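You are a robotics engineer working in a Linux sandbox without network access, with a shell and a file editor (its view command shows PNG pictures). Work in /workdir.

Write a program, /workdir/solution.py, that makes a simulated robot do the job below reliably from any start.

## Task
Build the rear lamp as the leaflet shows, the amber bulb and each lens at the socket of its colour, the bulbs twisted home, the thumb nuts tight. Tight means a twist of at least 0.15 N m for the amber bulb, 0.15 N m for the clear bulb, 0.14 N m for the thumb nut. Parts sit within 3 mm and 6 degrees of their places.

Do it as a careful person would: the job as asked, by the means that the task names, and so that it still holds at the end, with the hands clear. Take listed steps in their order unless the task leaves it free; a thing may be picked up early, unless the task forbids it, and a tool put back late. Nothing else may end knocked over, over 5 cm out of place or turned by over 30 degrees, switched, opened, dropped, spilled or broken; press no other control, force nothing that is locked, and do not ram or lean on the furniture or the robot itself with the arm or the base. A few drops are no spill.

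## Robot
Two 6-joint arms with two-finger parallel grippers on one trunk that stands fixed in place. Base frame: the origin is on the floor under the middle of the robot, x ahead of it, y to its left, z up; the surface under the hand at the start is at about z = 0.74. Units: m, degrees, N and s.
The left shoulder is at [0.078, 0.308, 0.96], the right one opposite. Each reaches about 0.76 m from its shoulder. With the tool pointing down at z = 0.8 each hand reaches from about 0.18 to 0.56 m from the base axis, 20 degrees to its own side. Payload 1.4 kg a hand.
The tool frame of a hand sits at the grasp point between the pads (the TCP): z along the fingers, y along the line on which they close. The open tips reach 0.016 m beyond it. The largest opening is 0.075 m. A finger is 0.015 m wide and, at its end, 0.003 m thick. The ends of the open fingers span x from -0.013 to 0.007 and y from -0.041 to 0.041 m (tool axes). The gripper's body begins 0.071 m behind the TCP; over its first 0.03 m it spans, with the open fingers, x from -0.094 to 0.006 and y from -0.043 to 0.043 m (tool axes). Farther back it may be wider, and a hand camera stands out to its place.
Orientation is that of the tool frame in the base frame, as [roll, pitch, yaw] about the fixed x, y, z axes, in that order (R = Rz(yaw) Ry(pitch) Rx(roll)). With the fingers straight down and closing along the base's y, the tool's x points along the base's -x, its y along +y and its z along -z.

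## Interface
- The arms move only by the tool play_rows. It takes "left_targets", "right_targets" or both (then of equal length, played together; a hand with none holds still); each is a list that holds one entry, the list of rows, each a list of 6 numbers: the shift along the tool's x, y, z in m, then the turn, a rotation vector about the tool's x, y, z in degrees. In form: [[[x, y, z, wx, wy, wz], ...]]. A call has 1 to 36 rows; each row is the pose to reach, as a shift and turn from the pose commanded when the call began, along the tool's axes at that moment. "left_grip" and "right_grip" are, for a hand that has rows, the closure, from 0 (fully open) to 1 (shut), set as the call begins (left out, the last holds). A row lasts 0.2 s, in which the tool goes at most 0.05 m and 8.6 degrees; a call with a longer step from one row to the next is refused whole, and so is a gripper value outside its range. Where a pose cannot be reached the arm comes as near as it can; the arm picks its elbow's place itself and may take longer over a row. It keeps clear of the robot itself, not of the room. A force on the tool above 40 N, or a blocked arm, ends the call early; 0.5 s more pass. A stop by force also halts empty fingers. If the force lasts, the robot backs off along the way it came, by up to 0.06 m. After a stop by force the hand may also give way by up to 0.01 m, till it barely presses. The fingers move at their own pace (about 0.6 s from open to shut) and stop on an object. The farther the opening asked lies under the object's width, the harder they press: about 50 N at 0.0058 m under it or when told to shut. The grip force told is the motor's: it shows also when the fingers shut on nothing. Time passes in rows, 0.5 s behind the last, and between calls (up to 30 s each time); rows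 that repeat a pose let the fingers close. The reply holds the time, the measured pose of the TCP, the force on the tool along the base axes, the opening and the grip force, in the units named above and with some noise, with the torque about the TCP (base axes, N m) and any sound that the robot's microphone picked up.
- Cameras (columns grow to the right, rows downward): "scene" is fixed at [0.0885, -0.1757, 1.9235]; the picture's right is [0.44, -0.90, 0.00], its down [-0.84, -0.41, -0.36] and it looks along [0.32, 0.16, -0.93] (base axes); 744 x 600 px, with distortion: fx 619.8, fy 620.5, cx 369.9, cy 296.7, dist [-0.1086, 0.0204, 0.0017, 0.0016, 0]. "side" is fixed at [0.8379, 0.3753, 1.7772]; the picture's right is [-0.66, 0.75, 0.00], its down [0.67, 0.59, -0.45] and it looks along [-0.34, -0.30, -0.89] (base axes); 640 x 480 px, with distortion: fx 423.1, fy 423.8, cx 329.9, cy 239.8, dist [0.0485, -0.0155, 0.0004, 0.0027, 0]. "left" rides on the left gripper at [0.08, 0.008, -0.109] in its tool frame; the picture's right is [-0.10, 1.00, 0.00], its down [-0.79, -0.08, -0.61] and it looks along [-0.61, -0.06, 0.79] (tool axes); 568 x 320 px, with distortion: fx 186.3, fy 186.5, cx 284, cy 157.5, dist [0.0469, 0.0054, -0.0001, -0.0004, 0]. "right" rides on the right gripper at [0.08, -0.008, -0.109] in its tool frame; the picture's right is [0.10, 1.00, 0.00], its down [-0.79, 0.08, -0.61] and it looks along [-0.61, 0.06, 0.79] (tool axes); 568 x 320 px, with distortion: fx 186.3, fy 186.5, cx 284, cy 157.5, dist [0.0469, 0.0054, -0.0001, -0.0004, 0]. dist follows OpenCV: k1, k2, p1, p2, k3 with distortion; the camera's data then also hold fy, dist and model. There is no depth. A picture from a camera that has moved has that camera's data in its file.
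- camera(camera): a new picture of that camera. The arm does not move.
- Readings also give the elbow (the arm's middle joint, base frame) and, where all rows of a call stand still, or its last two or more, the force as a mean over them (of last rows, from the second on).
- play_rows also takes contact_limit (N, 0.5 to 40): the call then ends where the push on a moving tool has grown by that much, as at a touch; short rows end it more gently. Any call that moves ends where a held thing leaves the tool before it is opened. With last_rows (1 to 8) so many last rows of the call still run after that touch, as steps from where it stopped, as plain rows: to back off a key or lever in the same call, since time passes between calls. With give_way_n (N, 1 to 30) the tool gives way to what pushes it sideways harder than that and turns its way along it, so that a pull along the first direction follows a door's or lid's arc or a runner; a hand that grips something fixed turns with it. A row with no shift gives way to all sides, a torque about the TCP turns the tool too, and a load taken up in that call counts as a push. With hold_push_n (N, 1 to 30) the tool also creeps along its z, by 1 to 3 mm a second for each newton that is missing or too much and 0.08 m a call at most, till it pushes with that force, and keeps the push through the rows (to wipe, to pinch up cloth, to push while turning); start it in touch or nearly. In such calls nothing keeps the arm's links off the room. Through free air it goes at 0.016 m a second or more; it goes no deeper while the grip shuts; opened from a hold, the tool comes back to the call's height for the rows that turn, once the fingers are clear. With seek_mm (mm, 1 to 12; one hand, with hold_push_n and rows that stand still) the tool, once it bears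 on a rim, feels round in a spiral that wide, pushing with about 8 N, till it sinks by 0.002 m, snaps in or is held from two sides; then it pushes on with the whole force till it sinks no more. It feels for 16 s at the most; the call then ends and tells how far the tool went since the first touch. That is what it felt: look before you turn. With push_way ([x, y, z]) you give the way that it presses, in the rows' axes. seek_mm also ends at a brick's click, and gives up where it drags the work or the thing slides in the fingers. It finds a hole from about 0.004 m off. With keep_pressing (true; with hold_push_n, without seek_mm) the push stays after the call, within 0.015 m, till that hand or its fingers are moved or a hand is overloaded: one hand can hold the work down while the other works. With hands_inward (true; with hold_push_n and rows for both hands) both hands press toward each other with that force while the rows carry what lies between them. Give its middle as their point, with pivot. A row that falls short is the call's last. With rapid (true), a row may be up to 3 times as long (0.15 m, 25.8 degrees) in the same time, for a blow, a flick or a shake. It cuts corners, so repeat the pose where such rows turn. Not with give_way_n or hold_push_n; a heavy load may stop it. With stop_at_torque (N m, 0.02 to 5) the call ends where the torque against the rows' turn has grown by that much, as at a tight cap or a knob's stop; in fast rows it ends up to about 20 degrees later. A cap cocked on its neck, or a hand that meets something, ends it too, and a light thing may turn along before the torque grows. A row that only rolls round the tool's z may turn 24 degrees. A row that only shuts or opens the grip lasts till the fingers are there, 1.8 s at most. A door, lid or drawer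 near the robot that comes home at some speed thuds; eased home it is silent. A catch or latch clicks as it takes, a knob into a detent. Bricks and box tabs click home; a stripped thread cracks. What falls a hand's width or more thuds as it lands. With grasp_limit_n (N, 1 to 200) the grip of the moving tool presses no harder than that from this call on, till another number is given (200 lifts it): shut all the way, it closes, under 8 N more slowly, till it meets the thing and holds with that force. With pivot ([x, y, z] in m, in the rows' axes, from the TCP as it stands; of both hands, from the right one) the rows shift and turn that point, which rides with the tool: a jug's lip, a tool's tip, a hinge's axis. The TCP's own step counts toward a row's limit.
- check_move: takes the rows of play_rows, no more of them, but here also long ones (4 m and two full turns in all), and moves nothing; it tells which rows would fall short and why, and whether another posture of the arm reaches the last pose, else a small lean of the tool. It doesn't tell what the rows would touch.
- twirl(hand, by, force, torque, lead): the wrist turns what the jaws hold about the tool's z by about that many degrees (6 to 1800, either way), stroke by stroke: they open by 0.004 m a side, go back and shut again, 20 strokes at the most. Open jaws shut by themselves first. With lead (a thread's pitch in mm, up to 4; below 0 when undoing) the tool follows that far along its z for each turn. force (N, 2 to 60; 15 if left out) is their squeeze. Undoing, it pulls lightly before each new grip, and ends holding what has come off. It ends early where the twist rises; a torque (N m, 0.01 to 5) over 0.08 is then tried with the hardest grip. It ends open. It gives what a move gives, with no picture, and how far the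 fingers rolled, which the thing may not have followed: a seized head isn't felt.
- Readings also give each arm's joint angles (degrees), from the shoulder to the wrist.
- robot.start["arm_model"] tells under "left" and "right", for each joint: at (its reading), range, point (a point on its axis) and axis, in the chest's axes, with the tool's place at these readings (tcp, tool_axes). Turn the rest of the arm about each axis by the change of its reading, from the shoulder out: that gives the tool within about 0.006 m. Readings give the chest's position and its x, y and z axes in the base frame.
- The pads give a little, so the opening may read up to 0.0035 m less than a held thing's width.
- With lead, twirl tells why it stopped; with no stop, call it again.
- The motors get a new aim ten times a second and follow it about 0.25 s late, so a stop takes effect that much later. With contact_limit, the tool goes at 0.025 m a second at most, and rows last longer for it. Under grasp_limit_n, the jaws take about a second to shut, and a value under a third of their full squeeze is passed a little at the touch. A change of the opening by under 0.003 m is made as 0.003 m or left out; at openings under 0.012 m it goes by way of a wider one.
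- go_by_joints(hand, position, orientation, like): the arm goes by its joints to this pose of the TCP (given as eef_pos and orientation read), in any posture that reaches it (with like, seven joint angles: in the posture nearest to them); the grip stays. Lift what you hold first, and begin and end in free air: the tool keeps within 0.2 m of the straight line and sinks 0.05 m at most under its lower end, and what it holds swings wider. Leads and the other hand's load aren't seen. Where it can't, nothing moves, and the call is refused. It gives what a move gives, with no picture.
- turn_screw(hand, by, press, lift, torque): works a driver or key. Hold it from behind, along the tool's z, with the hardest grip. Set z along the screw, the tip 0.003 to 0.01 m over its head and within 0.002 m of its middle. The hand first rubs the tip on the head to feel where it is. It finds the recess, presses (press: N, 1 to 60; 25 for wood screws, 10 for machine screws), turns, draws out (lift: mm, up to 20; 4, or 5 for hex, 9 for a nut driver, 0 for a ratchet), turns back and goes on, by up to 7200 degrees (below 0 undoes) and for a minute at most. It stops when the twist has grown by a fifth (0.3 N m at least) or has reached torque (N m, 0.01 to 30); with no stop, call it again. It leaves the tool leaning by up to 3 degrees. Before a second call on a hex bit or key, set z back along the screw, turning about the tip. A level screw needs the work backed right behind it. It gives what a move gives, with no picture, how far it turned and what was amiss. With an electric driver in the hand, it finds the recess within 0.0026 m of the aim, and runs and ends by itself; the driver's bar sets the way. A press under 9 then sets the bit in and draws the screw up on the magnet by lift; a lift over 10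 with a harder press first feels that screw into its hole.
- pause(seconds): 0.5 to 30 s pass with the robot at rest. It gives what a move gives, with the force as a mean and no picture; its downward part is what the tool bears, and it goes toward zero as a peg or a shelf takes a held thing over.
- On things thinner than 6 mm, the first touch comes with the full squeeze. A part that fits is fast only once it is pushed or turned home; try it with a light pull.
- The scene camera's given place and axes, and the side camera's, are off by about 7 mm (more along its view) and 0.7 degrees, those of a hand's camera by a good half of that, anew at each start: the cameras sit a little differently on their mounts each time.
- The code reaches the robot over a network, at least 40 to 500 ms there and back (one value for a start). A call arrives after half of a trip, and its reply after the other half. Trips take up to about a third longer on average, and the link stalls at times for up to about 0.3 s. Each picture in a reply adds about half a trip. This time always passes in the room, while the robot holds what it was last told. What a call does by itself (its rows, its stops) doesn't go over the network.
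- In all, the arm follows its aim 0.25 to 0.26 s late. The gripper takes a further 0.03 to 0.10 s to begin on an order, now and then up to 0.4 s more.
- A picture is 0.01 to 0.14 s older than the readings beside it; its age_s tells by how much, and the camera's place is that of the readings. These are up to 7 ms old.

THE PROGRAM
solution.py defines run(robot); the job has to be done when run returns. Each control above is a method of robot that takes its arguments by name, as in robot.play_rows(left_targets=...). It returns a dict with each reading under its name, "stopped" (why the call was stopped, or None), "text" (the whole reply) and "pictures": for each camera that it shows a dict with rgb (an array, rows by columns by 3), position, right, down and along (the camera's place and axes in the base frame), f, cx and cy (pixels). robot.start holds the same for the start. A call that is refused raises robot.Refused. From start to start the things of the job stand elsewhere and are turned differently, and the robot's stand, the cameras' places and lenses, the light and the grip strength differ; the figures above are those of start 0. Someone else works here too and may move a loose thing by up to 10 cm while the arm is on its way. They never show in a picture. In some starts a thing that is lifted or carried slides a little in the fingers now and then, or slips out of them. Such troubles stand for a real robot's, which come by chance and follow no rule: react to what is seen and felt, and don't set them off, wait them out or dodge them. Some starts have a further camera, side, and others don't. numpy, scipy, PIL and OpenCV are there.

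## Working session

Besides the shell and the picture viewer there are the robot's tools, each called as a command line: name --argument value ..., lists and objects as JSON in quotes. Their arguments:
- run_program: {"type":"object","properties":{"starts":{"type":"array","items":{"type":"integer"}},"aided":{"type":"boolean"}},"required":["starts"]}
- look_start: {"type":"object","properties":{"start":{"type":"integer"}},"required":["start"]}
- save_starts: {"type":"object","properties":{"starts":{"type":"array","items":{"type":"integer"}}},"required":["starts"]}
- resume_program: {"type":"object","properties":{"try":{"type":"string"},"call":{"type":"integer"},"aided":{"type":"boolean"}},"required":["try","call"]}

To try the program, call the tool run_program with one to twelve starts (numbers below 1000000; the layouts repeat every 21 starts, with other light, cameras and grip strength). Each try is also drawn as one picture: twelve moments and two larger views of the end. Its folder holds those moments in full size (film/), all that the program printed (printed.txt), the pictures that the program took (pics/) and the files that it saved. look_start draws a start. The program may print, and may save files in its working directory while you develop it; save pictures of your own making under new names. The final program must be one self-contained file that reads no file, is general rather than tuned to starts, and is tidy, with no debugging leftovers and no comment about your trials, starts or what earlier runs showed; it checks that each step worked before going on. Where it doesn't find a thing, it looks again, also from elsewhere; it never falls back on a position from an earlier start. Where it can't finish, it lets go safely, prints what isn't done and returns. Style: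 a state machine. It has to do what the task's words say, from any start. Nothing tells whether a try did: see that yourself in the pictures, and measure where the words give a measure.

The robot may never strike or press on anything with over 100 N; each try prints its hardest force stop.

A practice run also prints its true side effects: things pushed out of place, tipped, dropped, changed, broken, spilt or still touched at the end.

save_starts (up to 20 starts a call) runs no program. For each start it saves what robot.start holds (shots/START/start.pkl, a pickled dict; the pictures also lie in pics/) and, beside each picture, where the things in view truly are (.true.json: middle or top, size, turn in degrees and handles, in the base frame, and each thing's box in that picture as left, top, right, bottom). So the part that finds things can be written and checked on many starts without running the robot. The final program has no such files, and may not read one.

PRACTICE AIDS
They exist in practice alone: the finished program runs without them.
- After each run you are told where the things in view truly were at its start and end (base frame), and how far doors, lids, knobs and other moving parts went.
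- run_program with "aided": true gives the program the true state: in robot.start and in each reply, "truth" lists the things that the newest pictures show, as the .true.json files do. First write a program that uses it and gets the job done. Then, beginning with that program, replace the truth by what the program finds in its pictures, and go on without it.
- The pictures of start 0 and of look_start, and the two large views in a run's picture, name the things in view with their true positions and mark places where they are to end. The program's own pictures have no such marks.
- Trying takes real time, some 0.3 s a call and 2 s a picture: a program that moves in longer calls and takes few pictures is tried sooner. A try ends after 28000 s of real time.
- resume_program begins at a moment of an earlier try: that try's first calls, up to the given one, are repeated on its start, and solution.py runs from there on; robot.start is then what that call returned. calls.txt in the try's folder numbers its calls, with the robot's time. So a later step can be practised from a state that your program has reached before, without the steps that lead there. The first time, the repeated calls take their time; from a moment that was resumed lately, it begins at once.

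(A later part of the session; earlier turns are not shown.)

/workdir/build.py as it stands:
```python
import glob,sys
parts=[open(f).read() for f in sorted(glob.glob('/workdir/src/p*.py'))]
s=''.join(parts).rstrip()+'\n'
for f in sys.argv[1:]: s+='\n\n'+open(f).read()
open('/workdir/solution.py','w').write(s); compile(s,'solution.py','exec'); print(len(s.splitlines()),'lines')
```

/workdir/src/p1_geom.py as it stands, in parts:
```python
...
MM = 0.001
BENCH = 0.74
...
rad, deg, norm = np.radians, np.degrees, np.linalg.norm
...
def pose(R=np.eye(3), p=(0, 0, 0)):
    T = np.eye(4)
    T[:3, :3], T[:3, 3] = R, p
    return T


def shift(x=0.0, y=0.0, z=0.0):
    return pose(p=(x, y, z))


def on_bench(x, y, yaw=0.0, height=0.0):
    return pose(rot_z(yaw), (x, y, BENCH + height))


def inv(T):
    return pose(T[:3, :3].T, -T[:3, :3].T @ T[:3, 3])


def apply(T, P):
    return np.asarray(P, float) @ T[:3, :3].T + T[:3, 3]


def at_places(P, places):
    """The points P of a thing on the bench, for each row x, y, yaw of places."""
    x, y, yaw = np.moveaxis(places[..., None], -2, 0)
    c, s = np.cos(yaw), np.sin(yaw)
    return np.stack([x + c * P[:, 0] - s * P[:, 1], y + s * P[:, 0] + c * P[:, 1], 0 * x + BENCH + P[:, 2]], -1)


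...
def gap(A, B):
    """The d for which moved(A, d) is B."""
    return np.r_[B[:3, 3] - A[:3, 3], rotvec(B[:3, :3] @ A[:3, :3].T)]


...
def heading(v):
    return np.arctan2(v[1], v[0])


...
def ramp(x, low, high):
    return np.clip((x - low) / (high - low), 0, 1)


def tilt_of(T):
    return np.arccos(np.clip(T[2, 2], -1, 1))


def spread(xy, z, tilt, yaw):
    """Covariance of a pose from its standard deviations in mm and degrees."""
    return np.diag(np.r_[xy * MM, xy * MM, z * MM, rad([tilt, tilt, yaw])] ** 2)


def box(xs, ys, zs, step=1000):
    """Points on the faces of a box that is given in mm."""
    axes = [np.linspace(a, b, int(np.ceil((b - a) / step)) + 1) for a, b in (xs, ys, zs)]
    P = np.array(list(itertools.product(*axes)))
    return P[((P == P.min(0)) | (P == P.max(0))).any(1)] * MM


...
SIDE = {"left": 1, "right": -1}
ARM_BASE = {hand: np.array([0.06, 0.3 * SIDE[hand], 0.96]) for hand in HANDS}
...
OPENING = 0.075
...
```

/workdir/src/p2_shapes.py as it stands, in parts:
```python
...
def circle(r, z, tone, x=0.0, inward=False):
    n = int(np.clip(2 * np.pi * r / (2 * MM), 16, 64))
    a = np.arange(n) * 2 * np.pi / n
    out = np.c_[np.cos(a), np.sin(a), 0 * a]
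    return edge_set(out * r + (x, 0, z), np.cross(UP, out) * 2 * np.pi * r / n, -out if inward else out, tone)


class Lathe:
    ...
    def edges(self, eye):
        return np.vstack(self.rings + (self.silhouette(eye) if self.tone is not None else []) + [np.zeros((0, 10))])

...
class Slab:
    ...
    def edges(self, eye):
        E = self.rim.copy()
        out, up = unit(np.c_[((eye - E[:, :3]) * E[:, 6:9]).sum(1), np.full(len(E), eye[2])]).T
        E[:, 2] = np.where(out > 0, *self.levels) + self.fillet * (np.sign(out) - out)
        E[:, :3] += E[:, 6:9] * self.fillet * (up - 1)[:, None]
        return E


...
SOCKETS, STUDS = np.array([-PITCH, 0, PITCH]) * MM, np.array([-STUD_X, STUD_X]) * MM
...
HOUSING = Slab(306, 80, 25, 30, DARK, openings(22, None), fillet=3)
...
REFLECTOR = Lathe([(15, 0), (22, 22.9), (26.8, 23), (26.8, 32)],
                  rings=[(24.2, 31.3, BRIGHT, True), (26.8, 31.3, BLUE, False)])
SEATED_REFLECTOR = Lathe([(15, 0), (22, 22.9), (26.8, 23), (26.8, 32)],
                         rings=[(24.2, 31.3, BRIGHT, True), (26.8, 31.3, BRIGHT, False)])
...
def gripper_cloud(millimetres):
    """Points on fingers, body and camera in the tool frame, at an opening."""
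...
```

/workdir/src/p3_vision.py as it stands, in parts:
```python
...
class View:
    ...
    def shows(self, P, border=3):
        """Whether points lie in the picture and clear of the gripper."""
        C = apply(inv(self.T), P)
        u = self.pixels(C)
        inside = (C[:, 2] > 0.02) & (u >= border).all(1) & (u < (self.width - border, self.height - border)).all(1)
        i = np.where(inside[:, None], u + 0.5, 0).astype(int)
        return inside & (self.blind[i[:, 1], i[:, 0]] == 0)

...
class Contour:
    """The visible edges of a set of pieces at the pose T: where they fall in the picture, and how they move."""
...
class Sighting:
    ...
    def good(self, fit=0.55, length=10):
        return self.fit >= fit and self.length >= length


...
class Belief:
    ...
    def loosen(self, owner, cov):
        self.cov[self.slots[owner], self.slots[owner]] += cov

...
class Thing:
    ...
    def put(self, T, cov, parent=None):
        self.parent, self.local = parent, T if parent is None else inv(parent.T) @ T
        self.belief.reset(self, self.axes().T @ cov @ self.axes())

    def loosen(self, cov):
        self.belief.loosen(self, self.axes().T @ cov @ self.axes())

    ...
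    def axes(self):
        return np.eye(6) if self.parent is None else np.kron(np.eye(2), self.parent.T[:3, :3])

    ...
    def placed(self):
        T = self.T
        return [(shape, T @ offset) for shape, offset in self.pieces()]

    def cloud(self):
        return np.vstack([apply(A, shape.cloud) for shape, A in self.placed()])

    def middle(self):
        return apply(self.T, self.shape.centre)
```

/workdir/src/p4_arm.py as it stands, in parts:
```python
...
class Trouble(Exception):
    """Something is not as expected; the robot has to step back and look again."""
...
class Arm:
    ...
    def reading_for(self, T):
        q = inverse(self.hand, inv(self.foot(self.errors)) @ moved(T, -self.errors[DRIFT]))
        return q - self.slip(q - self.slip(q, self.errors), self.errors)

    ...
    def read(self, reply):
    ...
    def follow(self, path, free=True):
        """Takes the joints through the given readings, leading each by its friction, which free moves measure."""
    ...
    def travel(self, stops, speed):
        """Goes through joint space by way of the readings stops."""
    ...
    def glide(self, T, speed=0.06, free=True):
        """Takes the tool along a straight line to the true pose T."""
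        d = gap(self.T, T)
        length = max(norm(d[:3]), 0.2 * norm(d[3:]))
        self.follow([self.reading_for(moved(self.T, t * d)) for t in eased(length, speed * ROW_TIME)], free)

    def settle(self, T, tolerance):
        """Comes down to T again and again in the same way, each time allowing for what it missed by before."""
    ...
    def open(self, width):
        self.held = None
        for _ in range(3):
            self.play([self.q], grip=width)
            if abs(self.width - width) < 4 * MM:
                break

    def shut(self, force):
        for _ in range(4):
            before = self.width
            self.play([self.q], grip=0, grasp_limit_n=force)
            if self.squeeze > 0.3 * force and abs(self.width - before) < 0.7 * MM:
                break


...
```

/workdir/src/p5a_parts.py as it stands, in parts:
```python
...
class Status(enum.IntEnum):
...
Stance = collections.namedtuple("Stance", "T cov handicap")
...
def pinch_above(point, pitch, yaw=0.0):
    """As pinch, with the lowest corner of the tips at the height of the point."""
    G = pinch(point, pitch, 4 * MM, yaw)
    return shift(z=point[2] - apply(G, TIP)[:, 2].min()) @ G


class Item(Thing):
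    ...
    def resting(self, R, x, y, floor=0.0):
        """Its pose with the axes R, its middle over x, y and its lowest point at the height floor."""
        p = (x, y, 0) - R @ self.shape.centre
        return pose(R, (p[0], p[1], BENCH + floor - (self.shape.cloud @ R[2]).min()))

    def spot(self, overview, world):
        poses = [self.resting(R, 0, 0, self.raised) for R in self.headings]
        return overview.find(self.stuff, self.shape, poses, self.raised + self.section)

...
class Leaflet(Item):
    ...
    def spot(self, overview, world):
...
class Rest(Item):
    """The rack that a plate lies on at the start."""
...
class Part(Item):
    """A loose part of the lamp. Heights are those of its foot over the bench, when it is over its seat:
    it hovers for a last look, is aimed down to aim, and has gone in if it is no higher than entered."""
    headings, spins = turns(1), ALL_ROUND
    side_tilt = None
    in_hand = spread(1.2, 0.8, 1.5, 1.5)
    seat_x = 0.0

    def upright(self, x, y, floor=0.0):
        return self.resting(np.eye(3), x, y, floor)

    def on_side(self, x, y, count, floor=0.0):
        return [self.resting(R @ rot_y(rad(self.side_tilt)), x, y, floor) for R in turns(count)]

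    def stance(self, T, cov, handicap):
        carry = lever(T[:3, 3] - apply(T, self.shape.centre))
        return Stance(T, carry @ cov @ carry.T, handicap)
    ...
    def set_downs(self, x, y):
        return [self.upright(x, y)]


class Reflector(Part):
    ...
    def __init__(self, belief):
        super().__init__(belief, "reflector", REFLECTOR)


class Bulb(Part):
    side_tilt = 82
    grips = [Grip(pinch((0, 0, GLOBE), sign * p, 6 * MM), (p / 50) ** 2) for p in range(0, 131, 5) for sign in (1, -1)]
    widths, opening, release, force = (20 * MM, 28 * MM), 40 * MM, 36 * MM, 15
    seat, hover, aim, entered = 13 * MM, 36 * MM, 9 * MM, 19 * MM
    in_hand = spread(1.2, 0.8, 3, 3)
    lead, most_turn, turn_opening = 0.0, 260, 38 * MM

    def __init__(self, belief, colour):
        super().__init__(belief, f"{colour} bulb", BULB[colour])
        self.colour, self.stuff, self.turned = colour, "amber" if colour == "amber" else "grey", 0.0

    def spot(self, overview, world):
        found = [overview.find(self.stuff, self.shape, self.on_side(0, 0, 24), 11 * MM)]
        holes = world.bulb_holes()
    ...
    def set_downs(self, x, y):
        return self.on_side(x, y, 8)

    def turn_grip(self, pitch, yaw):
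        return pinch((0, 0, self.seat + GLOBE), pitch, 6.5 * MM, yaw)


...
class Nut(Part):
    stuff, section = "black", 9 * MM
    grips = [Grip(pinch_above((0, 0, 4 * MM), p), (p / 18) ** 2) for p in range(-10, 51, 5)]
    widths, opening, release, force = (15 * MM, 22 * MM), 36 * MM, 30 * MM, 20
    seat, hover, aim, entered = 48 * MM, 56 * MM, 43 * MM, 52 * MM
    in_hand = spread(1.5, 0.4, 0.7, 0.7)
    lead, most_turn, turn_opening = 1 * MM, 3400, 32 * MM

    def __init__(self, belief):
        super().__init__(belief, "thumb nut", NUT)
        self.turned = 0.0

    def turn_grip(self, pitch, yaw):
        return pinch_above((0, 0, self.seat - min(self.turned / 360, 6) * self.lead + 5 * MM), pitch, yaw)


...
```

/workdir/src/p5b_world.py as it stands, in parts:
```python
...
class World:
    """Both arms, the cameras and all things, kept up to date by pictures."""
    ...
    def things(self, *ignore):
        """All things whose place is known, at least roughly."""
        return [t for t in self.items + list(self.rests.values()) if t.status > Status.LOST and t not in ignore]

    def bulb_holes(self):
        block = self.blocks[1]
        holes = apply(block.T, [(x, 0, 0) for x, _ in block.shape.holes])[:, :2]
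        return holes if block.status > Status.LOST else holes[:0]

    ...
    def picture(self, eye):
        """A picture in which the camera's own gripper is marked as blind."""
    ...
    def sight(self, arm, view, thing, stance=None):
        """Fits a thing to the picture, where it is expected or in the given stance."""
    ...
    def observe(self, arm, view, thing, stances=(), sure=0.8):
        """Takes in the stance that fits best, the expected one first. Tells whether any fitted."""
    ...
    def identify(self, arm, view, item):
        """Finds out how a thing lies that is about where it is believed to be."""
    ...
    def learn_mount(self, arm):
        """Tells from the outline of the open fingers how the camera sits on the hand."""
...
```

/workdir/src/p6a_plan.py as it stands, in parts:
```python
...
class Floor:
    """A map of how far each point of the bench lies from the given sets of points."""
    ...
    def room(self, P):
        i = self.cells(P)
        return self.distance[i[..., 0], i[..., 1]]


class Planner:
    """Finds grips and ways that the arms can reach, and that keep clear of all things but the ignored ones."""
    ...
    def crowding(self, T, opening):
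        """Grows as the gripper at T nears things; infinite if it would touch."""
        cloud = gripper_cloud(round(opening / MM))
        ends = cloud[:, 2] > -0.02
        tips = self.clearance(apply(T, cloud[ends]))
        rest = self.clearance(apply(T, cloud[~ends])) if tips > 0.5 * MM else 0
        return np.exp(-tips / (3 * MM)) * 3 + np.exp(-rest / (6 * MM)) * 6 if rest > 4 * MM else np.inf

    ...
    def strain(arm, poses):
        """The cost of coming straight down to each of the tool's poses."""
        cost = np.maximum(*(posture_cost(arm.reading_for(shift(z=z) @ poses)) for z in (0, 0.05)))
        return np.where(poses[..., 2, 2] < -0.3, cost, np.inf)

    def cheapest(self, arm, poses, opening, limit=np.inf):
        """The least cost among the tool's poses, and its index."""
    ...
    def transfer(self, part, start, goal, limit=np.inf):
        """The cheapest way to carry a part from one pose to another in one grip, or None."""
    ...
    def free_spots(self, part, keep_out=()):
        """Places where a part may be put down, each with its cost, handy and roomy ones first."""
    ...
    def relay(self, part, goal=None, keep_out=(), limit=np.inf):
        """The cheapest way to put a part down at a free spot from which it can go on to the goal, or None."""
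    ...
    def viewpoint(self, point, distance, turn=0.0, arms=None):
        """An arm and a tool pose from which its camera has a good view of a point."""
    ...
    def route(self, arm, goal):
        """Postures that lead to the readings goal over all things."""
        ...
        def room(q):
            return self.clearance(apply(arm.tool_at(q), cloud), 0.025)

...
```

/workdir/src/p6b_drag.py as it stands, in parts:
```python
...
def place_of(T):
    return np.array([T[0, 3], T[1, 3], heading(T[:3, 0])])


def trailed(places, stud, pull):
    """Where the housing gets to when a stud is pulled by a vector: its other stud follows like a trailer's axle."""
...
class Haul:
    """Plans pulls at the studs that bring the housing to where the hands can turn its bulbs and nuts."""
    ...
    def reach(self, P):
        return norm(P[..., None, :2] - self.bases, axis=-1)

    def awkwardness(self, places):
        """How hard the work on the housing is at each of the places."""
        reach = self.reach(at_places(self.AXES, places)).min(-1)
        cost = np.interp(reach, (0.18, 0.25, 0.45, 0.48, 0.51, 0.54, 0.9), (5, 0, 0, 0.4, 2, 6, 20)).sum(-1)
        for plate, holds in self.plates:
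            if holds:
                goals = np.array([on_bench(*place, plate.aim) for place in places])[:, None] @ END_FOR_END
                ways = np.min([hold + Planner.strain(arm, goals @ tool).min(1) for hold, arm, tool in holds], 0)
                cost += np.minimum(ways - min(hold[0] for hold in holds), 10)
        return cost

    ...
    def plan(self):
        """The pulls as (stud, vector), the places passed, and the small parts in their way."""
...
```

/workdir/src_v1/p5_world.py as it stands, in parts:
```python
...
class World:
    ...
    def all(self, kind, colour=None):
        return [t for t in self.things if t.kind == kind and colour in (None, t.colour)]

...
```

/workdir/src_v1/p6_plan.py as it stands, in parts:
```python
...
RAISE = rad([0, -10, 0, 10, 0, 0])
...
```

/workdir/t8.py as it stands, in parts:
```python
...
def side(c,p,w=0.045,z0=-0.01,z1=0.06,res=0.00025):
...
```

View /workdir/v/m1.png

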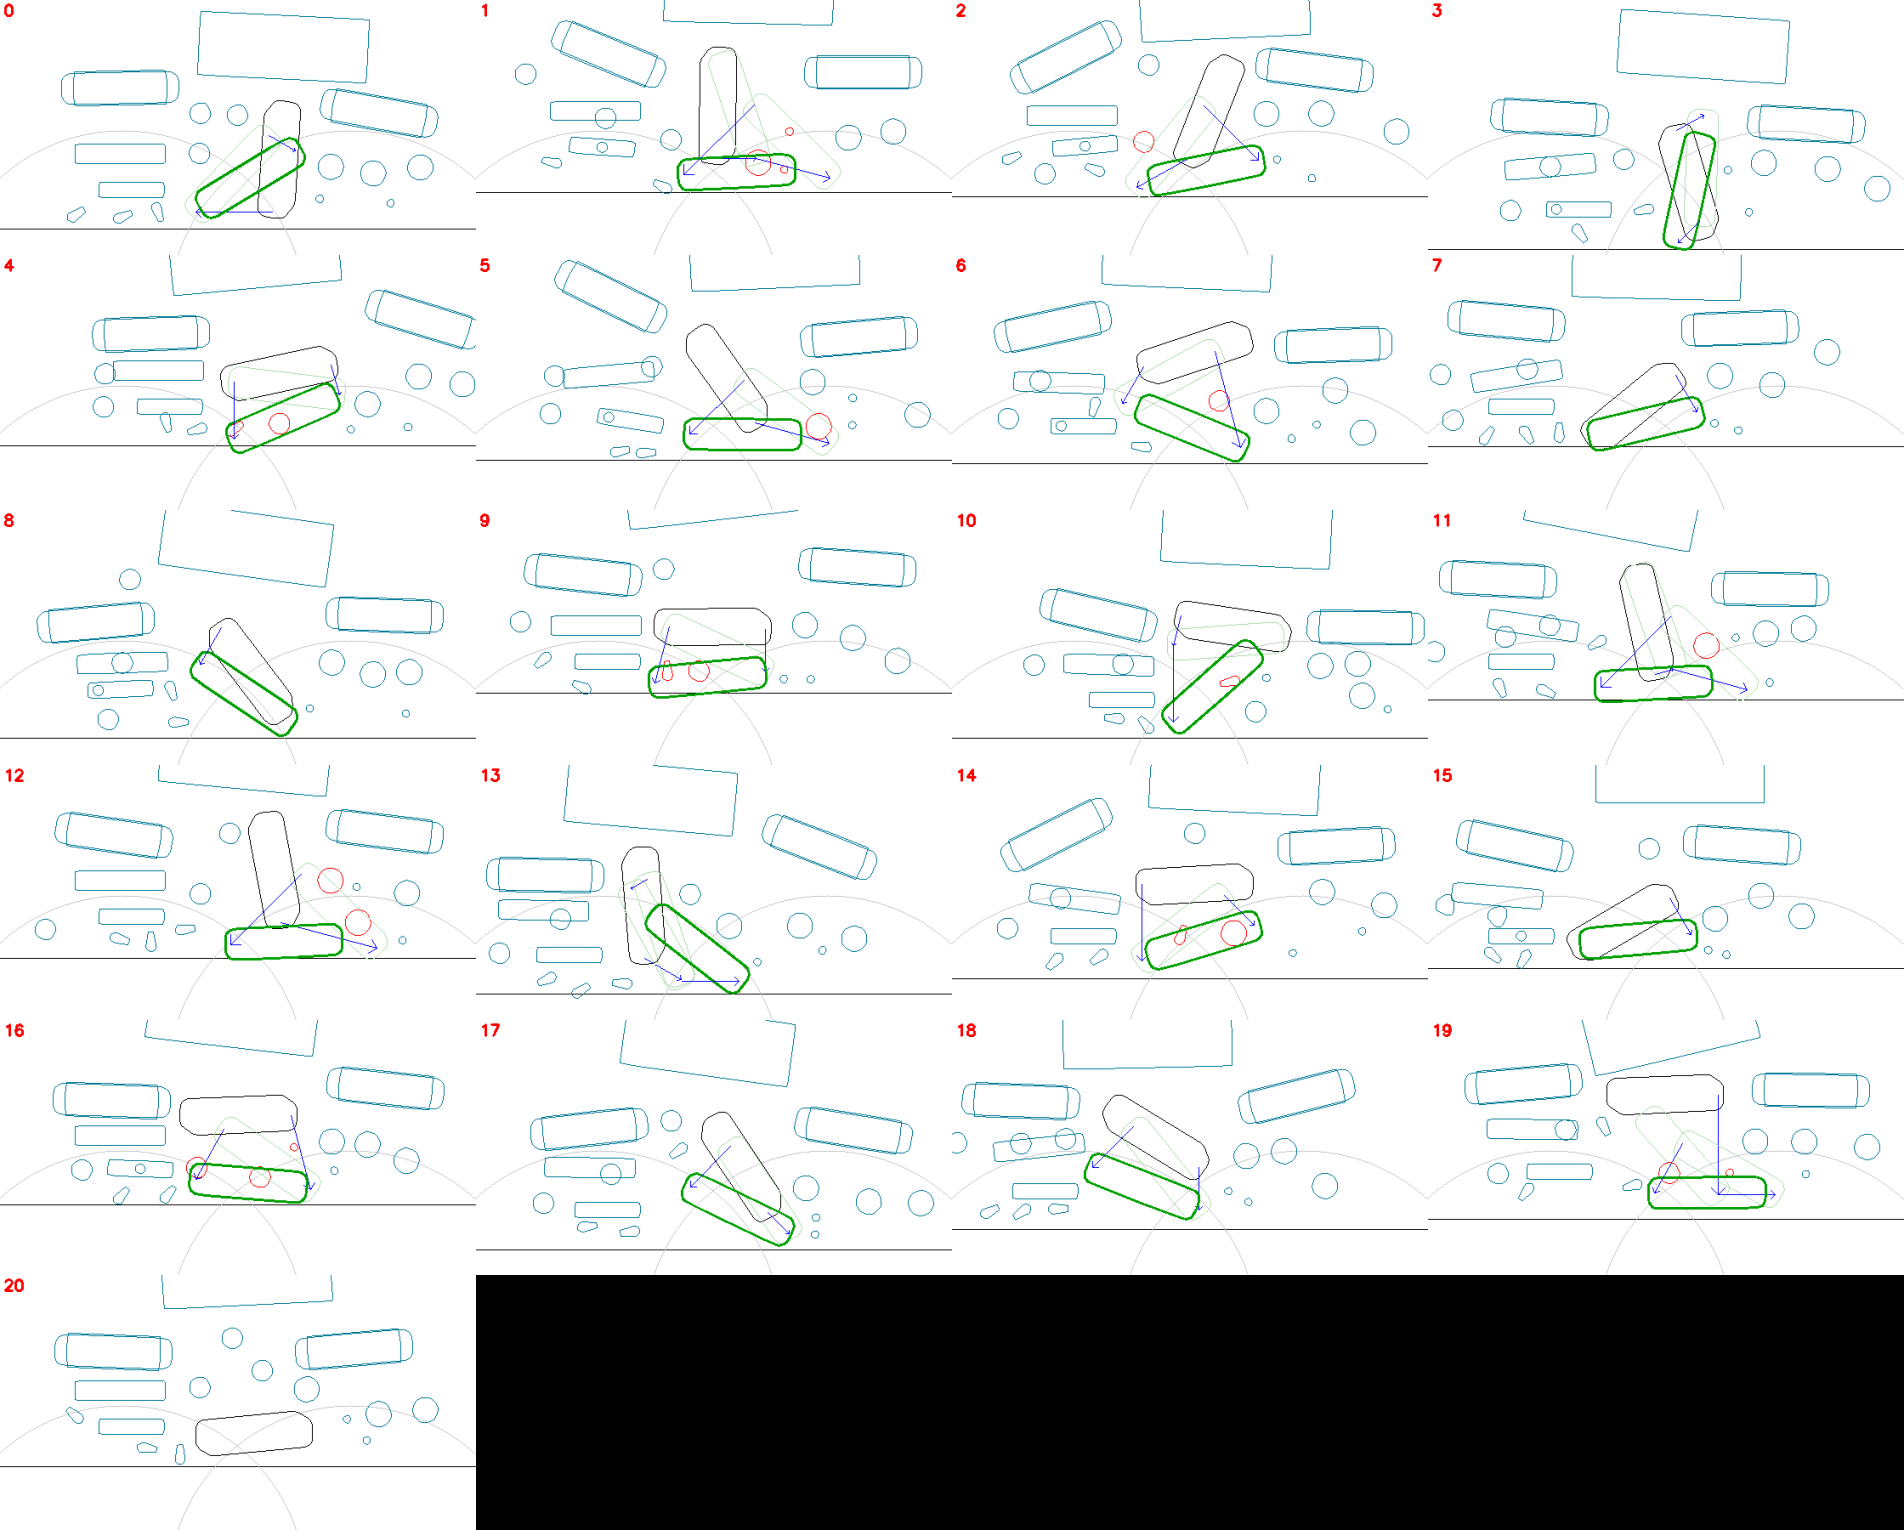

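```bash
cd /workdir && python3 - <<'E'
s=open('src/p6b_drag.py').read()
s=s.replace('''        reach = self.reach(at_places(self.AXES, places)).min(-1)
        cost = np.interp(reach, (0.18, 0.25, 0.45, 0.48, 0.51, 0.54, 0.9), (5, 0, 0, 0.4, 2, 6, 20)).sum(-1)
''','''        axes = at_places(self.AXES, places)
        cost = np.interp(self.reach(axes).min(-1), (0.18, 0.25, 0.45, 0.48, 0.51, 0.54, 0.9), (5, 0, 0, 0.4, 2, 6, 20))
        cost = cost.sum(-1) + 0.6 * ramp(axes[:, :2, 0] - self.world.edges[0], 0.07, 0.015).sum(-1)
''')
open('src/p6b_drag.py','w').write(s)
s=open('src/p5a_parts.py').read()
s=s.replace("lead, most_turn, turn_opening = 0.0, 260, 38 * MM","turn_step, most_turn, turn_opening = 12, 260, 38 * MM")
s=s.replace("lead, most_turn, turn_opening = 1 * MM, 3400, 32 * MM","turn_step, most_turn, turn_opening = 20, 3400, 32 * MM")
s=s.replace("min(self.turned / 360, 6) * self.lead + 5 * MM","min(self.turned / 360, 6) * MM + 5 * MM")
s=s.replace('''    seat_x = 0.0

''','''    seat_x, most_turn, turned = 0.0, 0, 0.0

    def over_seat(self, housing, height, x=None):
        return housing.T @ shift(self.seat_x if x is None else x, 0, height)

''')
s=s.replace('''        self.colour, self.stuff, self.turned = colour, "amber" if colour == "amber" else "grey", 0.0''','''        self.colour, self.stuff = colour, "amber" if colour == "amber" else "grey"''')
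s=s.replace('''NUT)
        self.turned = 0.0
''','''NUT)
''')
s=s.replace('''        super().__init__(belief, "reflector", REFLECTOR)
''','''        super().__init__(belief, "reflector", REFLECTOR)

    def pieces(self):
        return [(SEATED_REFLECTOR if isinstance(self.parent, Housing) else REFLECTOR, np.eye(4))]
''')
open('src/p5a_parts.py','w').write(s)
s=open('src/p5b_world.py').read()
s=s.replace('''    def bulb_holes(self):''','''    def seats(self, part):
        """The free places along the housing that a part may go to."""
        sockets = self.housing.sockets
        if isinstance(part, Plate):
            return [0.0]
        if isinstance(part, Lens) or isinstance(part, Bulb) and part.colour == "amber":
            return [sockets[part.colour]]
        places = STUDS if isinstance(part, Nut) else [sockets["red"], sockets["clear"]] if isinstance(part, Bulb) else SOCKETS
        taken = [t.seat_x for t in self.small_parts if type(t) is type(part) and t.status >= Status.SEATED]
        return [x for x in places if x not in taken]

    def bulb_holes(self):''')
open('src/p5b_world.py','w').write(s)
E
cat > src/p7_hands.py <<'E'
# ---------------------------------------------------------------- what the hands do

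PARKED_SWING = rad(90)
SLIDE = spread(4, 4, 8, 4)
TIGHT, SNUG, RUBBING = 0.27, 0.19, 0.08


class Hands:
    """The skills. One arm at a time is out over the bench; the other waits at the side."""

    def __init__(self, world):
        self.world, self.arm = world, None

    def park(self, arm=None):
        arm, self.arm = arm or self.arm, None
        if arm:
            way = Planner(self.world, arm.held).route(arm, np.r_[arm.q[0], FOLDED[1:]])
            arm.travel(way + [np.r_[SIDE[arm.hand] * PARKED_SWING, FOLDED[1:]]], 0.22)

    def go(self, arm, T, opening=None):
        goal = arm.reading_for(T)
        if np.isnan(goal).any():
            raise Trouble(f"the {arm.hand} arm cannot reach that far")
        if arm is not self.arm:
            self.park()
            self.arm = arm
            arm.travel([np.r_[np.clip(goal[0], -rad(45), rad(45)), FOLDED[1:]]], 0.22)
        if opening is not None and abs(arm.width - opening) > 2 * MM:
            arm.open(opening)
        arm.travel(Planner(self.world, arm.held).route(arm, goal), 0.12 if arm.held else 0.2)

    def rise(self, height=0.05):
        arm = self.arm
        if np.isnan(arm.reading_for(shift(z=height) @ arm.T)).any():
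            arm.travel([arm.q + RAISE * height / 0.08], 0.06)
        else:
            arm.glide(shift(z=height) @ arm.T, free=False)

    def view(self, point, distance, turn=0.0, arms=None):
        """Brings a camera, with open fingers, to where it sees a point well."""
        self.go(*Planner(self.world).viewpoint(point, distance, turn, arms), OPENING)

    def see(self, item):
        """Looks at a thing that has to be in view; tells whether it was there."""
        item.loosen(spread(0.4, 0.05, 0.05, 0.2))
        return self.world.identify(self.arm, self.world.look(self.arm, item), item)

    def expect(self, item):
        if not self.see(item):
            item.status = Status.SPOTTED
            raise Trouble(f"the {item.name} is not where it was")

    def see_held(self, view):
        part = self.arm.held
        self.world.observe(self.arm, view, part, [Stance(part.T, SLIDE, 0.15)])

    # Carrying

    def pick_up(self, part, way):
        """Tells whether the part is held; it is left alone if it turns out to lie otherwise than planned for."""
        arm = way.arm

        def tool(height=0.0):
            return shift(z=height) @ part.T @ way.spin @ way.grip.tool

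        planned = tool()
        self.go(arm, tool(0.05), part.opening)
        for height in (0.022, 0.0):
            self.expect(part)
            change = gap(planned, tool())
            if norm(change[:3]) > 8 * MM or norm(change[3:]) > rad(10):
                self.rise(0.03)
                return False
            arm.glide(tool(height), 0.04, free=height > 0)
        part.status = Status.SPOTTED
        if gap(tool(), arm.T)[2] > 6 * MM:
            raise Trouble(f"the fingers did not get down to the {part.name}")
        arm.shut(part.force)
        if not part.widths[0] < arm.width < part.widths[1]:
            raise Trouble(f"the grip on the {part.name} is {arm.width / MM:.0f} mm wide")
        local = inv(arm.T) @ part.T @ way.spin
        local[1, 3] -= apply(local, way.grip.tool[:3, 3])[1]
        part.put(arm.T @ local, part.in_hand, arm)
        part.status, arm.held, arm.held_width = Status.KNOWN, part, arm.width
        self.rise()
        self.see_held(self.world.picture(arm))
        return True

    def end_spin(self, goal):
        """The spin in which the held part can best be brought to a pose."""
        arm, part = self.arm, self.arm.held
        cost, i = Planner(self.world, part).cheapest(arm, goal @ part.spins @ inv(part.local), part.release)
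        return part.spins[i] if cost < np.inf else None

    def let_go(self, T, cov, parent=None):
        part = self.arm.held
        part.put(T, cov, parent)
        self.arm.open(part.release)
        self.rise()

    def set_down(self, goal):
        arm, part, spin = self.arm, self.arm.held, self.end_spin(goal)
        if spin is None:
            raise Trouble(f"there is no way to put the {part.name} down")
        self.go(arm, shift(z=0.04) @ goal @ spin @ inv(part.local))
        self.see_held(self.world.look(arm))
        arm.glide(shift(z=-2 * MM) @ goal @ spin @ inv(part.local), 0.04, free=False)
        part.status = Status.SPOTTED
        self.let_go(shift(*gap(goal @ spin, part.T)[:2]) @ goal, spread(2.5, 0.3, 0.3, 3))
        self.see(part)

    def put_aside(self):
        """Puts the held part down: a plate on its rest, any other at a free spot clear of the housing."""
        part, housing = self.arm.held, self.world.housing
        if isinstance(part, Plate):
            goals = [self.world.rests[part].T @ shift(z=part.raised)]
        else:
            around = apply(housing.T, box((-200, 200), (-90, 90), (0, 0)))
            spots = Planner(self.world, part).free_spots(part, [around])
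            spots.sort(key=lambda spot: spot[0] + 5 * norm(spot[1] - part.middle()[:2]))
            goals = [T for _, (x, y) in spots for T in part.set_downs(x, y)]
        self.set_down(next((T for T in goals if self.end_spin(T) is not None), goals[0]))

    def stir(self, T, radius):
        """Slides the tool round a pose in a spiral, out and in again."""
        a = np.linspace(0, 8 * np.pi, 33)[1:]
        r = radius * np.minimum(np.minimum(a / (5 * np.pi), 1), (8 * np.pi - a) / np.pi)
        self.arm.follow([self.arm.reading_for(shift(x, y) @ T) for x, y in zip(r * np.cos(a), r * np.sin(a))], free=False)

    def fit(self):
        """Lowers the held part into its seat, and lets go."""
        arm, part, housing = self.arm, self.arm.held, self.world.housing
        spin = self.end_spin(part.over_seat(housing, (part.aim + part.entered) / 2))
        if spin is None:
            raise Trouble(f"there is no way to bring the {part.name} to its seat")

        def tool(height):
            return part.over_seat(housing, height) @ spin @ inv(part.local)

        def look():
            housing.loosen(spread(0.3, 0.02, 0.02, 0.1))
            view = self.world.look(arm, housing)
            if not self.world.identify(arm, view, housing):
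                housing.status = Status.SPOTTED
                raise Trouble("the housing is not where it was")
            self.see_held(view)

        def entered():
            return apply(inv(housing.T), part.T[:3, 3])[2] < part.entered

        self.go(arm, tool(part.hover + 0.035))
        look()
        for _ in range(3):
            arm.glide(tool(part.hover), 0.04)
            look()
            arm.settle(tool(part.hover), 0.8 * MM)
            arm.glide(tool(part.aim), 0.025, free=False)
            if not entered():
                self.stir(tool(part.aim), 4 * MM)
            housing.loosen(spread(1, 0.02, 0.02, 0.4))
            if entered():
                break
            self.rise(part.hover - part.entered)
        else:
            raise Trouble(f"the {part.name} does not go in")
        part.status, part.turned = Status.SEATED, 0.0
        self.let_go(part.over_seat(housing, part.seat), spread(0.4, 0.2, 0.1, 0.1), housing)

    # Turning

    def turn_home(self, part, arm, pitch, first, last):
        """Turns a bulb or a nut clockwise, stroke by stroke, until it is tight."""
        housing = self.world.housing

        def tool(yaw):
            return pose(p=part.over_seat(housing, 0)[:3, 3]) @ part.turn_grip(pitch, yaw)

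        def swing(start, end, free):
            count = int(np.ceil(abs(end - start) / rad(7.5)))
            arm.follow([arm.reading_for(tool(yaw)) for yaw in np.linspace(start, end, count + 1)[1:]], free)

        first = min(first, (first + last) / 2 + rad(part.most_turn) / 4)
        self.go(arm, shift(z=0.05) @ tool(first), part.turn_opening)
        self.expect(housing)
        arm.glide(tool(first), 0.04)
        while part.turned < part.most_turn:
            self.expect(housing)
            yaw, torque, snug = first - rad(7), 0.0, 0
            swing(first, yaw, True)
            idle = arm.moment[2]
            arm.shut(50)
            if not part.widths[0] < arm.width < part.widths[1]:
                self.unseat(part)
                raise Trouble(f"the {part.name} is not in its seat")
            while yaw > last and torque < TIGHT and snug < 4:
                step = min(rad(part.turn_step if torque < RUBBING else 5), yaw - last + 1e-6)
                swing(yaw, yaw - step, False)
                yaw, part.turned, torque = yaw - step, part.turned + deg(step), arm.moment[2] - idle
                snug = snug + 1 if torque > SNUG else 0
            arm.open(part.turn_opening)
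            housing.loosen(spread(1.5, 0.02, 0.02, 0.6 if torque < RUBBING else 3))
            if torque >= TIGHT or snug >= 4:
                part.status = Status.DONE
                return self.rise()
            swing(yaw, first, True)
        self.unseat(part)
        raise Trouble(f"the {part.name} does not get tight")

    @staticmethod
    def unseat(part):
        part.put(part.T, spread(5, 3, 3, 3))
        part.status = Status.SPOTTED

    # Hauling the housing

    def pull(self, stud, pull):
        """Pinches a stud and draws the housing along the bench by it."""
        world, housing = self.world, self.world.housing
        planner = Planner(world, housing)
        height = 44 * MM if world.bezel.parent is housing else 36 * MM
        steps = [shift(*pull * t) for t in np.linspace(0, 1, 5)]

        def tool(pitch, yaw):
            return pinch_above(apply(housing.T, (stud, 0, height)), pitch, yaw)

        options = []
        for arm, pitch, turn in itertools.product(world.arms, range(0, 56, 5), rad([0, -30, 30])):
            yaw = heading(apply(housing.T, (stud, 0, 0)) + np.r_[pull / 2, 0] - ARM_BASE[arm.hand]) + turn
            poses = np.array(steps) @ tool(pitch, yaw)
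            cost = planner.strain(arm, poses).max() + (pitch / 35) ** 2 + abs(turn)
            options.append((cost + max(planner.crowding(T, 0.02) for T in poses) if cost < 9 else np.inf, arm, pitch, yaw))
        cost, arm, pitch, yaw = min(options, key=lambda option: option[0])
        if cost == np.inf:
            raise Trouble("no hand can pull the housing")
        before = housing.T
        self.go(arm, shift(z=0.05) @ tool(pitch, yaw), 36 * MM)
        self.expect(housing)
        if norm(gap(before, housing.T)[:2]) > 0.01:
            return
        arm.glide(tool(pitch, yaw), 0.04, free=False)
        arm.shut(20)
        if not 2 * MM < arm.width < 22 * MM:
            raise Trouble("the fingers missed the stud")
        start, held = tool(pitch, yaw), arm.T
        housing.status = Status.SPOTTED
        try:
            arm.glide(steps[-1] @ start, 0.05, free=False)
            short = pull - gap(held, arm.T)[:2]
            if 6 * MM < norm(short) < 0.03:
                arm.glide(shift(*short) @ steps[-1] @ start, 0.04, free=False)
        finally:
            housing.put(on_bench(*trailed(place_of(housing.T), stud, gap(held, arm.T)[:2])), spread(6, 0.3, 0.1, 4))
        arm.open(30 * MM)
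        self.rise()


E
cat > src/p8_job.py <<'E'
# ---------------------------------------------------------------- the job as a state machine

State = enum.Enum("State", "START CALIBRATE SURVEY INSPECT CHOOSE HAUL FETCH FIT CHECK TURN RECOVER FINISH GIVE_UP END")


class Job:
    """Each state is the method of its name, and returns the next state."""
    MOST_SETBACKS, MOST_PULLS = 14, 9

    def __init__(self, robot):
        self.world = w = World(robot)
        self.hands = Hands(w)
        self.steps = [w.reflectors, w.bulbs, [w.seal], w.lenses, [w.bezel], w.nuts]
        self.parts = [part for step in self.steps for part in step]
        self.item, self.calibrated, self.housing_placed = None, False, False
        self.setbacks, self.pulls = 0, 0

    def run(self):
        state = State.START
        while state is not State.END:
            state = self.step(state)

    def step(self, state):
        try:
            return getattr(self, state.name.lower())()
        except (Trouble, self.world.arms[0].robot.Refused) as trouble:
            print(f"{state.name.lower()}: {trouble}")
            self.setbacks += 1
            return State.RECOVER if self.setbacks <= self.MOST_SETBACKS else State.GIVE_UP

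    def start(self):
        for arm in self.world.arms:
            self.hands.park(arm)
            if not any(self.world.learn_mount(arm) for _ in range(2)):
                print(f"the {arm.hand} camera's mount is taken as given")
        return State.CALIBRATE

    def calibrate(self):
        """Both hands look at the long parts from several sides, which tells how their joints are off."""
        w, hands = self.world, self.hands
        hands.park()
        long = [w.housing, w.seal, w.bezel]
        for camera in w.cameras:
            if any(item.status == Status.LOST for item in long):
                w.survey(camera)
        for arm in w.arms:
            seen = sorted((t for t in long if t.status > Status.LOST), key=lambda t: norm(t.middle() - ARM_BASE[arm.hand]))
            hits = 0
            for item in sorted(seen[:2], key=lambda t: t is w.bezel):
                for distance, turn in ((0.16, 0), (0.12, rad(40) * SIDE[arm.hand] * (-1) ** hits)):
                    hands.view(item.middle(), distance, turn, [arm])
                    hits += w.observe(arm, w.picture(arm), item)
            if hits < 2:
                for item in long:
                    item.status = Status.LOST
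                raise Trouble(f"the {arm.hand} camera did not find the long parts")
        w.rests = {plate: Rest(w.belief, plate) for plate in (w.seal, w.bezel) if plate.status > Status.LOST}
        self.calibrated = True
        hands.park()
        w.survey(w.cameras[0])
        return State.SURVEY

    def survey(self):
        """Looks for what is lost: with the fixed cameras, then with the hands from all over the bench."""
        w, hands = self.world, self.hands

        def missing():
            return any(item.status == Status.LOST for item in [w.housing] + self.parts)

        for camera in w.cameras:
            if missing():
                hands.park()
                w.survey(camera)
        front, right, left = w.edges
        for y, x in itertools.product(np.linspace(left - 0.15, right + 0.15, 4), (front + 0.1, front + 0.3)):
            if missing():
                hands.view(np.array([x, y, BENCH]), 0.2)
                w.look(hands.arm)
                w.survey(hands.arm)
        if missing():
            w.false_hits.clear()
        return State.CHOOSE

    def inspect(self):
        """Takes a close look at a thing whose place is known only roughly, and at others like it nearby."""
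        w, hands, item = self.world, self.hands, self.item
        for turn in rad([0, 50, -50]):
            hands.view(item.middle(), 0.06 + item.shape.radius / 2, turn)
            view = w.look(hands.arm)
            for other in [item] + [t for t in w.small_parts if t is not item]:
                if other is item or (other.status == Status.SPOTTED and view.shows(other.cloud()).all()
                                     and norm(other.middle() - view.T[:3, 3]) < 0.24):
                    w.identify(hands.arm, view, other)
            if item.status >= Status.KNOWN and (item is not w.housing or item.sockets):
                return State.CHOOSE
        if item in w.small_parts:
            w.false_hits.append((item.name, item.cloud()))
        item.status = Status.LOST
        return State.SURVEY

    def choose(self):
        """Picks the first thing that is still to do, in the leaflet's order."""
        w = self.world
        if not self.calibrated:
            return State.CALIBRATE
        unsure = [item for item in [w.housing] + self.parts if item.status == Status.SPOTTED]
        if unsure:
            hand = (self.hands.arm or w.arms[0]).T[:3, 3]
            self.item = min(unsure, key=lambda item: (item is not w.housing, norm(item.middle() - hand)))
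            return State.INSPECT
        step = next((step for step in self.steps if any(part.status < Status.DONE for part in step)), None)
        if step is None:
            return State.FINISH
        self.item = max((part for part in step if part.status < Status.DONE), key=lambda part: part.status)
        if Status.LOST in (w.housing.status, self.item.status):
            self.setbacks += 3
            return State.SURVEY if self.setbacks <= self.MOST_SETBACKS else State.GIVE_UP
        if self.item.status == Status.SEATED and not self.item.most_turn:
            return State.CHECK
        if not self.housing_placed:
            return State.HAUL
        return State.TURN if self.item.status == Status.SEATED else State.FETCH

    def haul(self):
        """Makes one step of bringing the housing within easy reach: clears a part away, or pulls at a stud."""
        way, blockers = Haul(self.world).plan()
        if not way or self.pulls >= self.MOST_PULLS:
            self.housing_placed = True
            return State.CHOOSE
        swept = [at_places(HOUSING.cloud * 1.15, passed).reshape(-1, 3) for _, _, passed in way]
        if not blockers:
            self.pulls += 1
            self.hands.pull(*way[0][:2])
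        elif not any(self.move_away(part, swept) for part in blockers):
            raise Trouble("the way of the housing cannot be cleared")
        return State.CHOOSE

    def move_away(self, part, keep_out, goal=None):
        way = Planner(self.world, part).relay(part, goal, keep_out)
        if way and self.hands.pick_up(part, way):
            self.hands.set_down(way.goal)
        return way is not None

    def fetch(self):
        """Picks up the handiest part of this step; if none can go straight to its seat, first puts one elsewhere."""
        w = self.world
        step = next(step for step in self.steps if self.item in step)
        tasks = [(part, x, part.over_seat(w.housing, (part.aim + part.entered) / 2, x))
                 for part in step if part.status == Status.KNOWN for x in w.seats(part)]
        best, limit = None, 16
        for part, x, goal in tasks:
            way = Planner(w, part).transfer(part, part.T, goal, limit)
            if way:
                best, limit = (part, x, way), way.cost
        if best:
            self.item, self.item.seat_x, way = best
            return State.FIT if self.hands.pick_up(self.item, way) else State.CHOOSE
        if any(self.move_away(part, [], goal) for part, _, goal in tasks) or any(self.clear_for(*task) for task in tasks):
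            return State.CHOOSE
        self.housing_placed = False
        raise Trouble(f"there is no way to bring the {self.item.name} to its seat")

    def clear_for(self, part, _, goal):
        """Moves a small part away that keeps the hand from this one, or from its seat."""
        w = self.world
        others = [t for t in w.small_parts if t is not part and t.status == Status.KNOWN]
        planner = Planner(w, part, *others)
        way = planner.transfer(part, part.T, goal) or planner.relay(part, goal)
        if way is None:
            return False
        hand = apply(part.T @ way.spin @ way.grip.tool, gripper_cloud(round(part.opening / MM)))
        keep_out = [hand[hand[:, 2] < BENCH + 0.07], part.cloud(), apply(way.goal, part.shape.cloud * 2)]
        floor = Floor(keep_out)
        near = sorted(others, key=lambda t: floor.room(t.cloud()).min())
        return any(self.move_away(t, keep_out) for t in near if floor.room(t.cloud()).min() < 0.02)

    def fit(self):
        self.hands.fit()
        return State.CHOOSE

    def check(self):
        """Looks whether a part that was let go sits in its seat."""
        w, hands, part = self.world, self.hands, self.item
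        for turn in rad([0, 50, -50]):
            hands.view(part.middle(), 0.06 + part.shape.radius / 3, turn, hands.arm and [hands.arm])
            w.housing.loosen(spread(0.5, 0.02, 0.02, 0.2))
            view = w.look(hands.arm, part)
            seated = w.sight(hands.arm, view, part)
            astray = w.sight(hands.arm, view, part, Stance(part.T, spread(3, 8, 6, 2), 0))
            if seated.good() and seated.fit > astray.fit - 0.12:
                part.status = Status.DONE
                return State.CHOOSE
        hands.unseat(part)
        raise Trouble(f"the {part.name} is not seated")

    def turn(self):
        w, part = self.world, self.item
        stroke = Planner(w, part).stroke(part, pose(p=part.over_seat(w.housing, 0)[:3, 3]))
        if stroke is None:
            self.housing_placed = False
            raise Trouble(f"no hand can turn the {part.name}")
        self.hands.turn_home(part, *stroke)
        return State.CHOOSE

    def recover(self):
        """Frees the hand and lifts it. What it held is put down, or is looked for where it fell."""
        w, hands, arm = self.world, self.hands, self.hands.arm
        if arm:
            part = arm.held
            if part and arm.width < arm.held_width / 2:
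                part.put(part.resting(part.T[:3, :3], *part.middle()[:2]), spread(8, 1, 1, 3))
                part.status, arm.held = Status.SPOTTED, None
            elif not part:
                arm.open(min(arm.width + 14 * MM, OPENING))
            if arm.T[2, 3] < BENCH + 0.13:
                hands.rise()
            if arm.held:
                hands.put_aside()
        w.housing.loosen(spread(2, 0.02, 0.02, 1))
        return State.CHOOSE

    def finish(self):
        self.hands.park()
        print("The lamp is built.")
        return State.END

    def give_up(self):
        arm = self.hands.arm
        for action in (self.recover, lambda: arm and arm.open(OPENING), self.hands.park):
            try:
                action()
            except (Trouble, self.world.arms[0].robot.Refused) as trouble:
                print(f"give up: {trouble}")
        print("Not done:", ", ".join(part.name for part in self.parts if part.status < Status.DONE))
        return State.END


def run(robot):
    Job(robot).run()
E
cat > exp/dev.py <<'E'
import pickle,sys,types,time,os,traceback
np.set_printoptions(precision=1,suppress=True,linewidth=250)
LOG=open('log.txt','w')
def say(*a): print(*a,file=LOG,flush=True)
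sys.modules['sol']=types.ModuleType('sol')
for _k,_v in list(globals().items()):
    if isinstance(_v,type) and _v.__module__ in(__name__,'builtins','__main__') and _k[0]!='_':
        try: _v.__module__='sol'; setattr(sys.modules['sol'],_k,_v)
        except TypeError: pass
class Counting:
    def __init__(s,robot,n=0): s.r,s.n,s.start,s.Refused,s.truth,s.t,s.last=robot,n,robot.start,robot.Refused,[],0,None
    def __getattr__(s,k):
        if k.startswith('_'): raise AttributeError(k)
        f=getattr(s.r,k)
        def g(**kw):
            s.n+=1; r=f(**kw); s.t=r.get('time_s',s.t); s.last=r
            if k=='camera': s.truth=r.get('truth') or []
            for l in r['text'].split('\n'):
                if 'sound' in l or 'heard' in l or 'out of reach' in l: say('  !!',s.n,l[:160])
            return r
        return g
RB=[None]; JOB=[None]
TN={'housing':'lamp housing','seal':'blue seal','bezel':'chrome bezel','reflector':'reflector bowl'}
def true_of(t):
    c=[u for u in RB[0].truth if u['name']==TN.get(t.name,t.name)]
    return min(c,key=lambda u:norm(u['centre']-t.middle())) if c else None
def terr(t):
    u=true_of(t)
    if not u: return ''
    c=np.array(u['centre'])
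    if t.name=='housing': y=rad(u['yaw']); c=c+.007*np.array([np.sin(y),-np.cos(y),0]); c[2]=t.middle()[2]
    return f"e{np.round((t.middle()-c)*1e3).astype(int).tolist()}".replace(' ','')+(f"t{u['tilt']:.0f}/{deg(tilt_of(t.T)):.0f}" if u['tilt'] or tilt_of(t.T)>.03 else '')
def overlay(view,sets,k=2):
    im=cv2.resize((255*(view.rgb[...,::-1]/255.)**0.75).astype(np.uint8),None,fx=k,fy=k,interpolation=cv2.INTER_CUBIC)
    for pts,col in sets:
        for u in pts: cv2.circle(im,tuple(np.round((u+0.5)*k-0.5).astype(int)),0,col,-1)
    return im
SEEN=[]
def flush():
    if not SEEN: return
    view=SEEN[0][0]; best={}
    for v,t,s,st,at,took in SEEN: best.setdefault(t,[]).append((s,st,at,took))
    o=[]; marks=[]
    for t,l in best.items():
        k=next((e for e in l if e[3]),None); e=k or max(l,key=lambda e:e[0].fit)
        o.append(f"{t.name.replace('reflector','refl').replace('thumb ','')}{'' if k else '?'} {l[0][0].fit:.2f}"+(f">{e[0].fit:.2f}" if e is not l[0] else f"~{max(x[0].fit for x in l[1:]):.2f}" if len(l)>1 else '')+f"/{e[0].length:.0f}{terr(t)}"); marks.append((e[2],(0,255,0) if k else (0,0,255)))
    say(f'  L{view.n}',' | '.join(o)); cv2.imwrite(f'L_{view.n}.jpg',overlay(view,marks),[1,92]); SEEN.clear()
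def wrap_(cls,name,after=None,before=None):
    f=getattr(cls,name)
    def g(self,*a,**k):
        if before: before(self,*a,**k)
        r=f(self,*a,**k)
        if after: after(r,self,*a,**k)
        return r
    setattr(cls,name,g)
def _pic(v,W,eye):
    v.n=RB[0].n
wrap_(World,'picture',_pic,lambda *a:flush())
wrap_(World,'sight',lambda s,W,a,v,t,st=None:SEEN.append([v,t,s,st,Contour(v,t.pieces(),s.T,[p for u in W.things(t) for p in u.placed()]).at,False]))
def _took(r,W,eye,v,t,s):
    for e in SEEN:
        if e[2] is s: e[5]=True
wrap_(World,'take_in',_took)
wrap_(Arm,'play',None,lambda *a,**k:flush())
wrap_(World,'survey',lambda r,W,eye:say('  survey',getattr(eye,'name',None) or eye.hand,np.array(W.edges)*1e3,' | '.join(f"{t.name} {'LOST' if t.status==0 else terr(t)}" for t in W.items if t.status<2)))
wrap_(Arm,'shut',lambda r,a,f:say(f'  shut {a.width*1e3:.1f} {a.squeeze} z{a.T[2,3]*1e3-740:.0f}'))
def _pick(H,p,w):
    T=p.T@w.spin@w.grip.tool; say(f'  pick {p.name} {p.middle()*1e3} {w.arm.hand} cost {w.cost:.1f} lean {deg(np.arccos(-T[2,2])):.0f} pitch {deg(np.arccos(-w.grip.tool[2,2])):.0f} -> {w.goal[:3,3]*1e3}')
wrap_(Hands,'pick_up',None,_pick)
wrap_(Hands,'pull',None,lambda H,s,p:say('  pull',s,p*1e3))
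wrap_(Hands,'stir',None,lambda H,T,r:say('  stir',gap(T,H.arm.T)[:3]*1e3,H.arm.force))
def _rel(H,T,cov,parent=None):
    p=H.arm.held; say('  release',p.name,'off',(inv(T)@p.T)[:3,3]*1e3,'tilt',round(deg(tilt_of(inv(T)@p.T)),1),'F',H.arm.force)
wrap_(Hands,'let_go',None,_rel)
wrap_(Arm,'settle',lambda r,a,T,tol:say('  settled',gap(T,a.T)[:3]*1e3,RB[0].n-a._n),lambda a,T,tol:setattr(a,'_n',RB[0].n))
TQ=[]
def _fol(r,a,path,free=True):
    if sys._getframe(2).f_code.co_name=='swing':
        if not free or len(path)<3: TQ.append(round(a.moment[2]*100))
def _opn(a,w):
    if TQ: say('  torque',*TQ,'w',round(a.width*1e3,1),'turned',round(JOB[0].item.turned)); TQ.clear()
wrap_(Arm,'follow',_fol); wrap_(Arm,'open',None,_opn)
wrap_(Hands,'turn_home',None,lambda H,p,a,pit,f,l:say('  turn',p.name,a.hand,pit,round(deg(f)),round(deg(l))))
_print=print
def print(*a,**k):
    if 'file' in k: return _print(*a,**k)
    flush(); say('  **',*a); _print(*a)
def save(J,state):
    r=RB[0]; eyes=J.world.arms+J.world.cameras
    for e in eyes: e.robot=None
    pickle.dump((J,state.name,r.n),open(f'ck_{r.n}.pkl','wb'))
    for e in eyes: e.robot=r
def load(robot,path):
    J,state,n=pickle.load(open(path,'rb')); RB[0]=Counting(robot,n)
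    for e in J.world.arms+J.world.cameras: e.robot=RB[0]
    for a in J.world.arms: a.aim_known=a.aim_known
    JOB[0]=J; return J,State[state]
def drive(J,state,until=lambda J,s:False):
    t0=time.time()
    try:
        while state is not State.END and not until(J,state):
            if state is not State.CHOOSE: save(J,state); say(f'{state.name} {J.item.name if J.item else ""} @{RB[0].n} t{RB[0].t:.0f}')
            state=J.step(state); flush()
    except Exception:
        say(traceback.format_exc()); _print(traceback.format_exc()[-600:])
    say('END',state.name,'calls',RB[0].n,'t',RB[0].t,'real',round(time.time()-t0),'cpu',round(time.process_time()),'setbacks',J.setbacks)
def run(robot):
    RB[0]=Counting(robot); JOB[0]=J=Job(RB[0]); drive(J,State.START,UNTIL)
UNTIL=lambda J,s:False
E
echo 'UNTIL=lambda J,s:s is State.FETCH' > exp/y.py; python3 build.py exp/dev.py exp/y.py
```

```text
2308 lines
```

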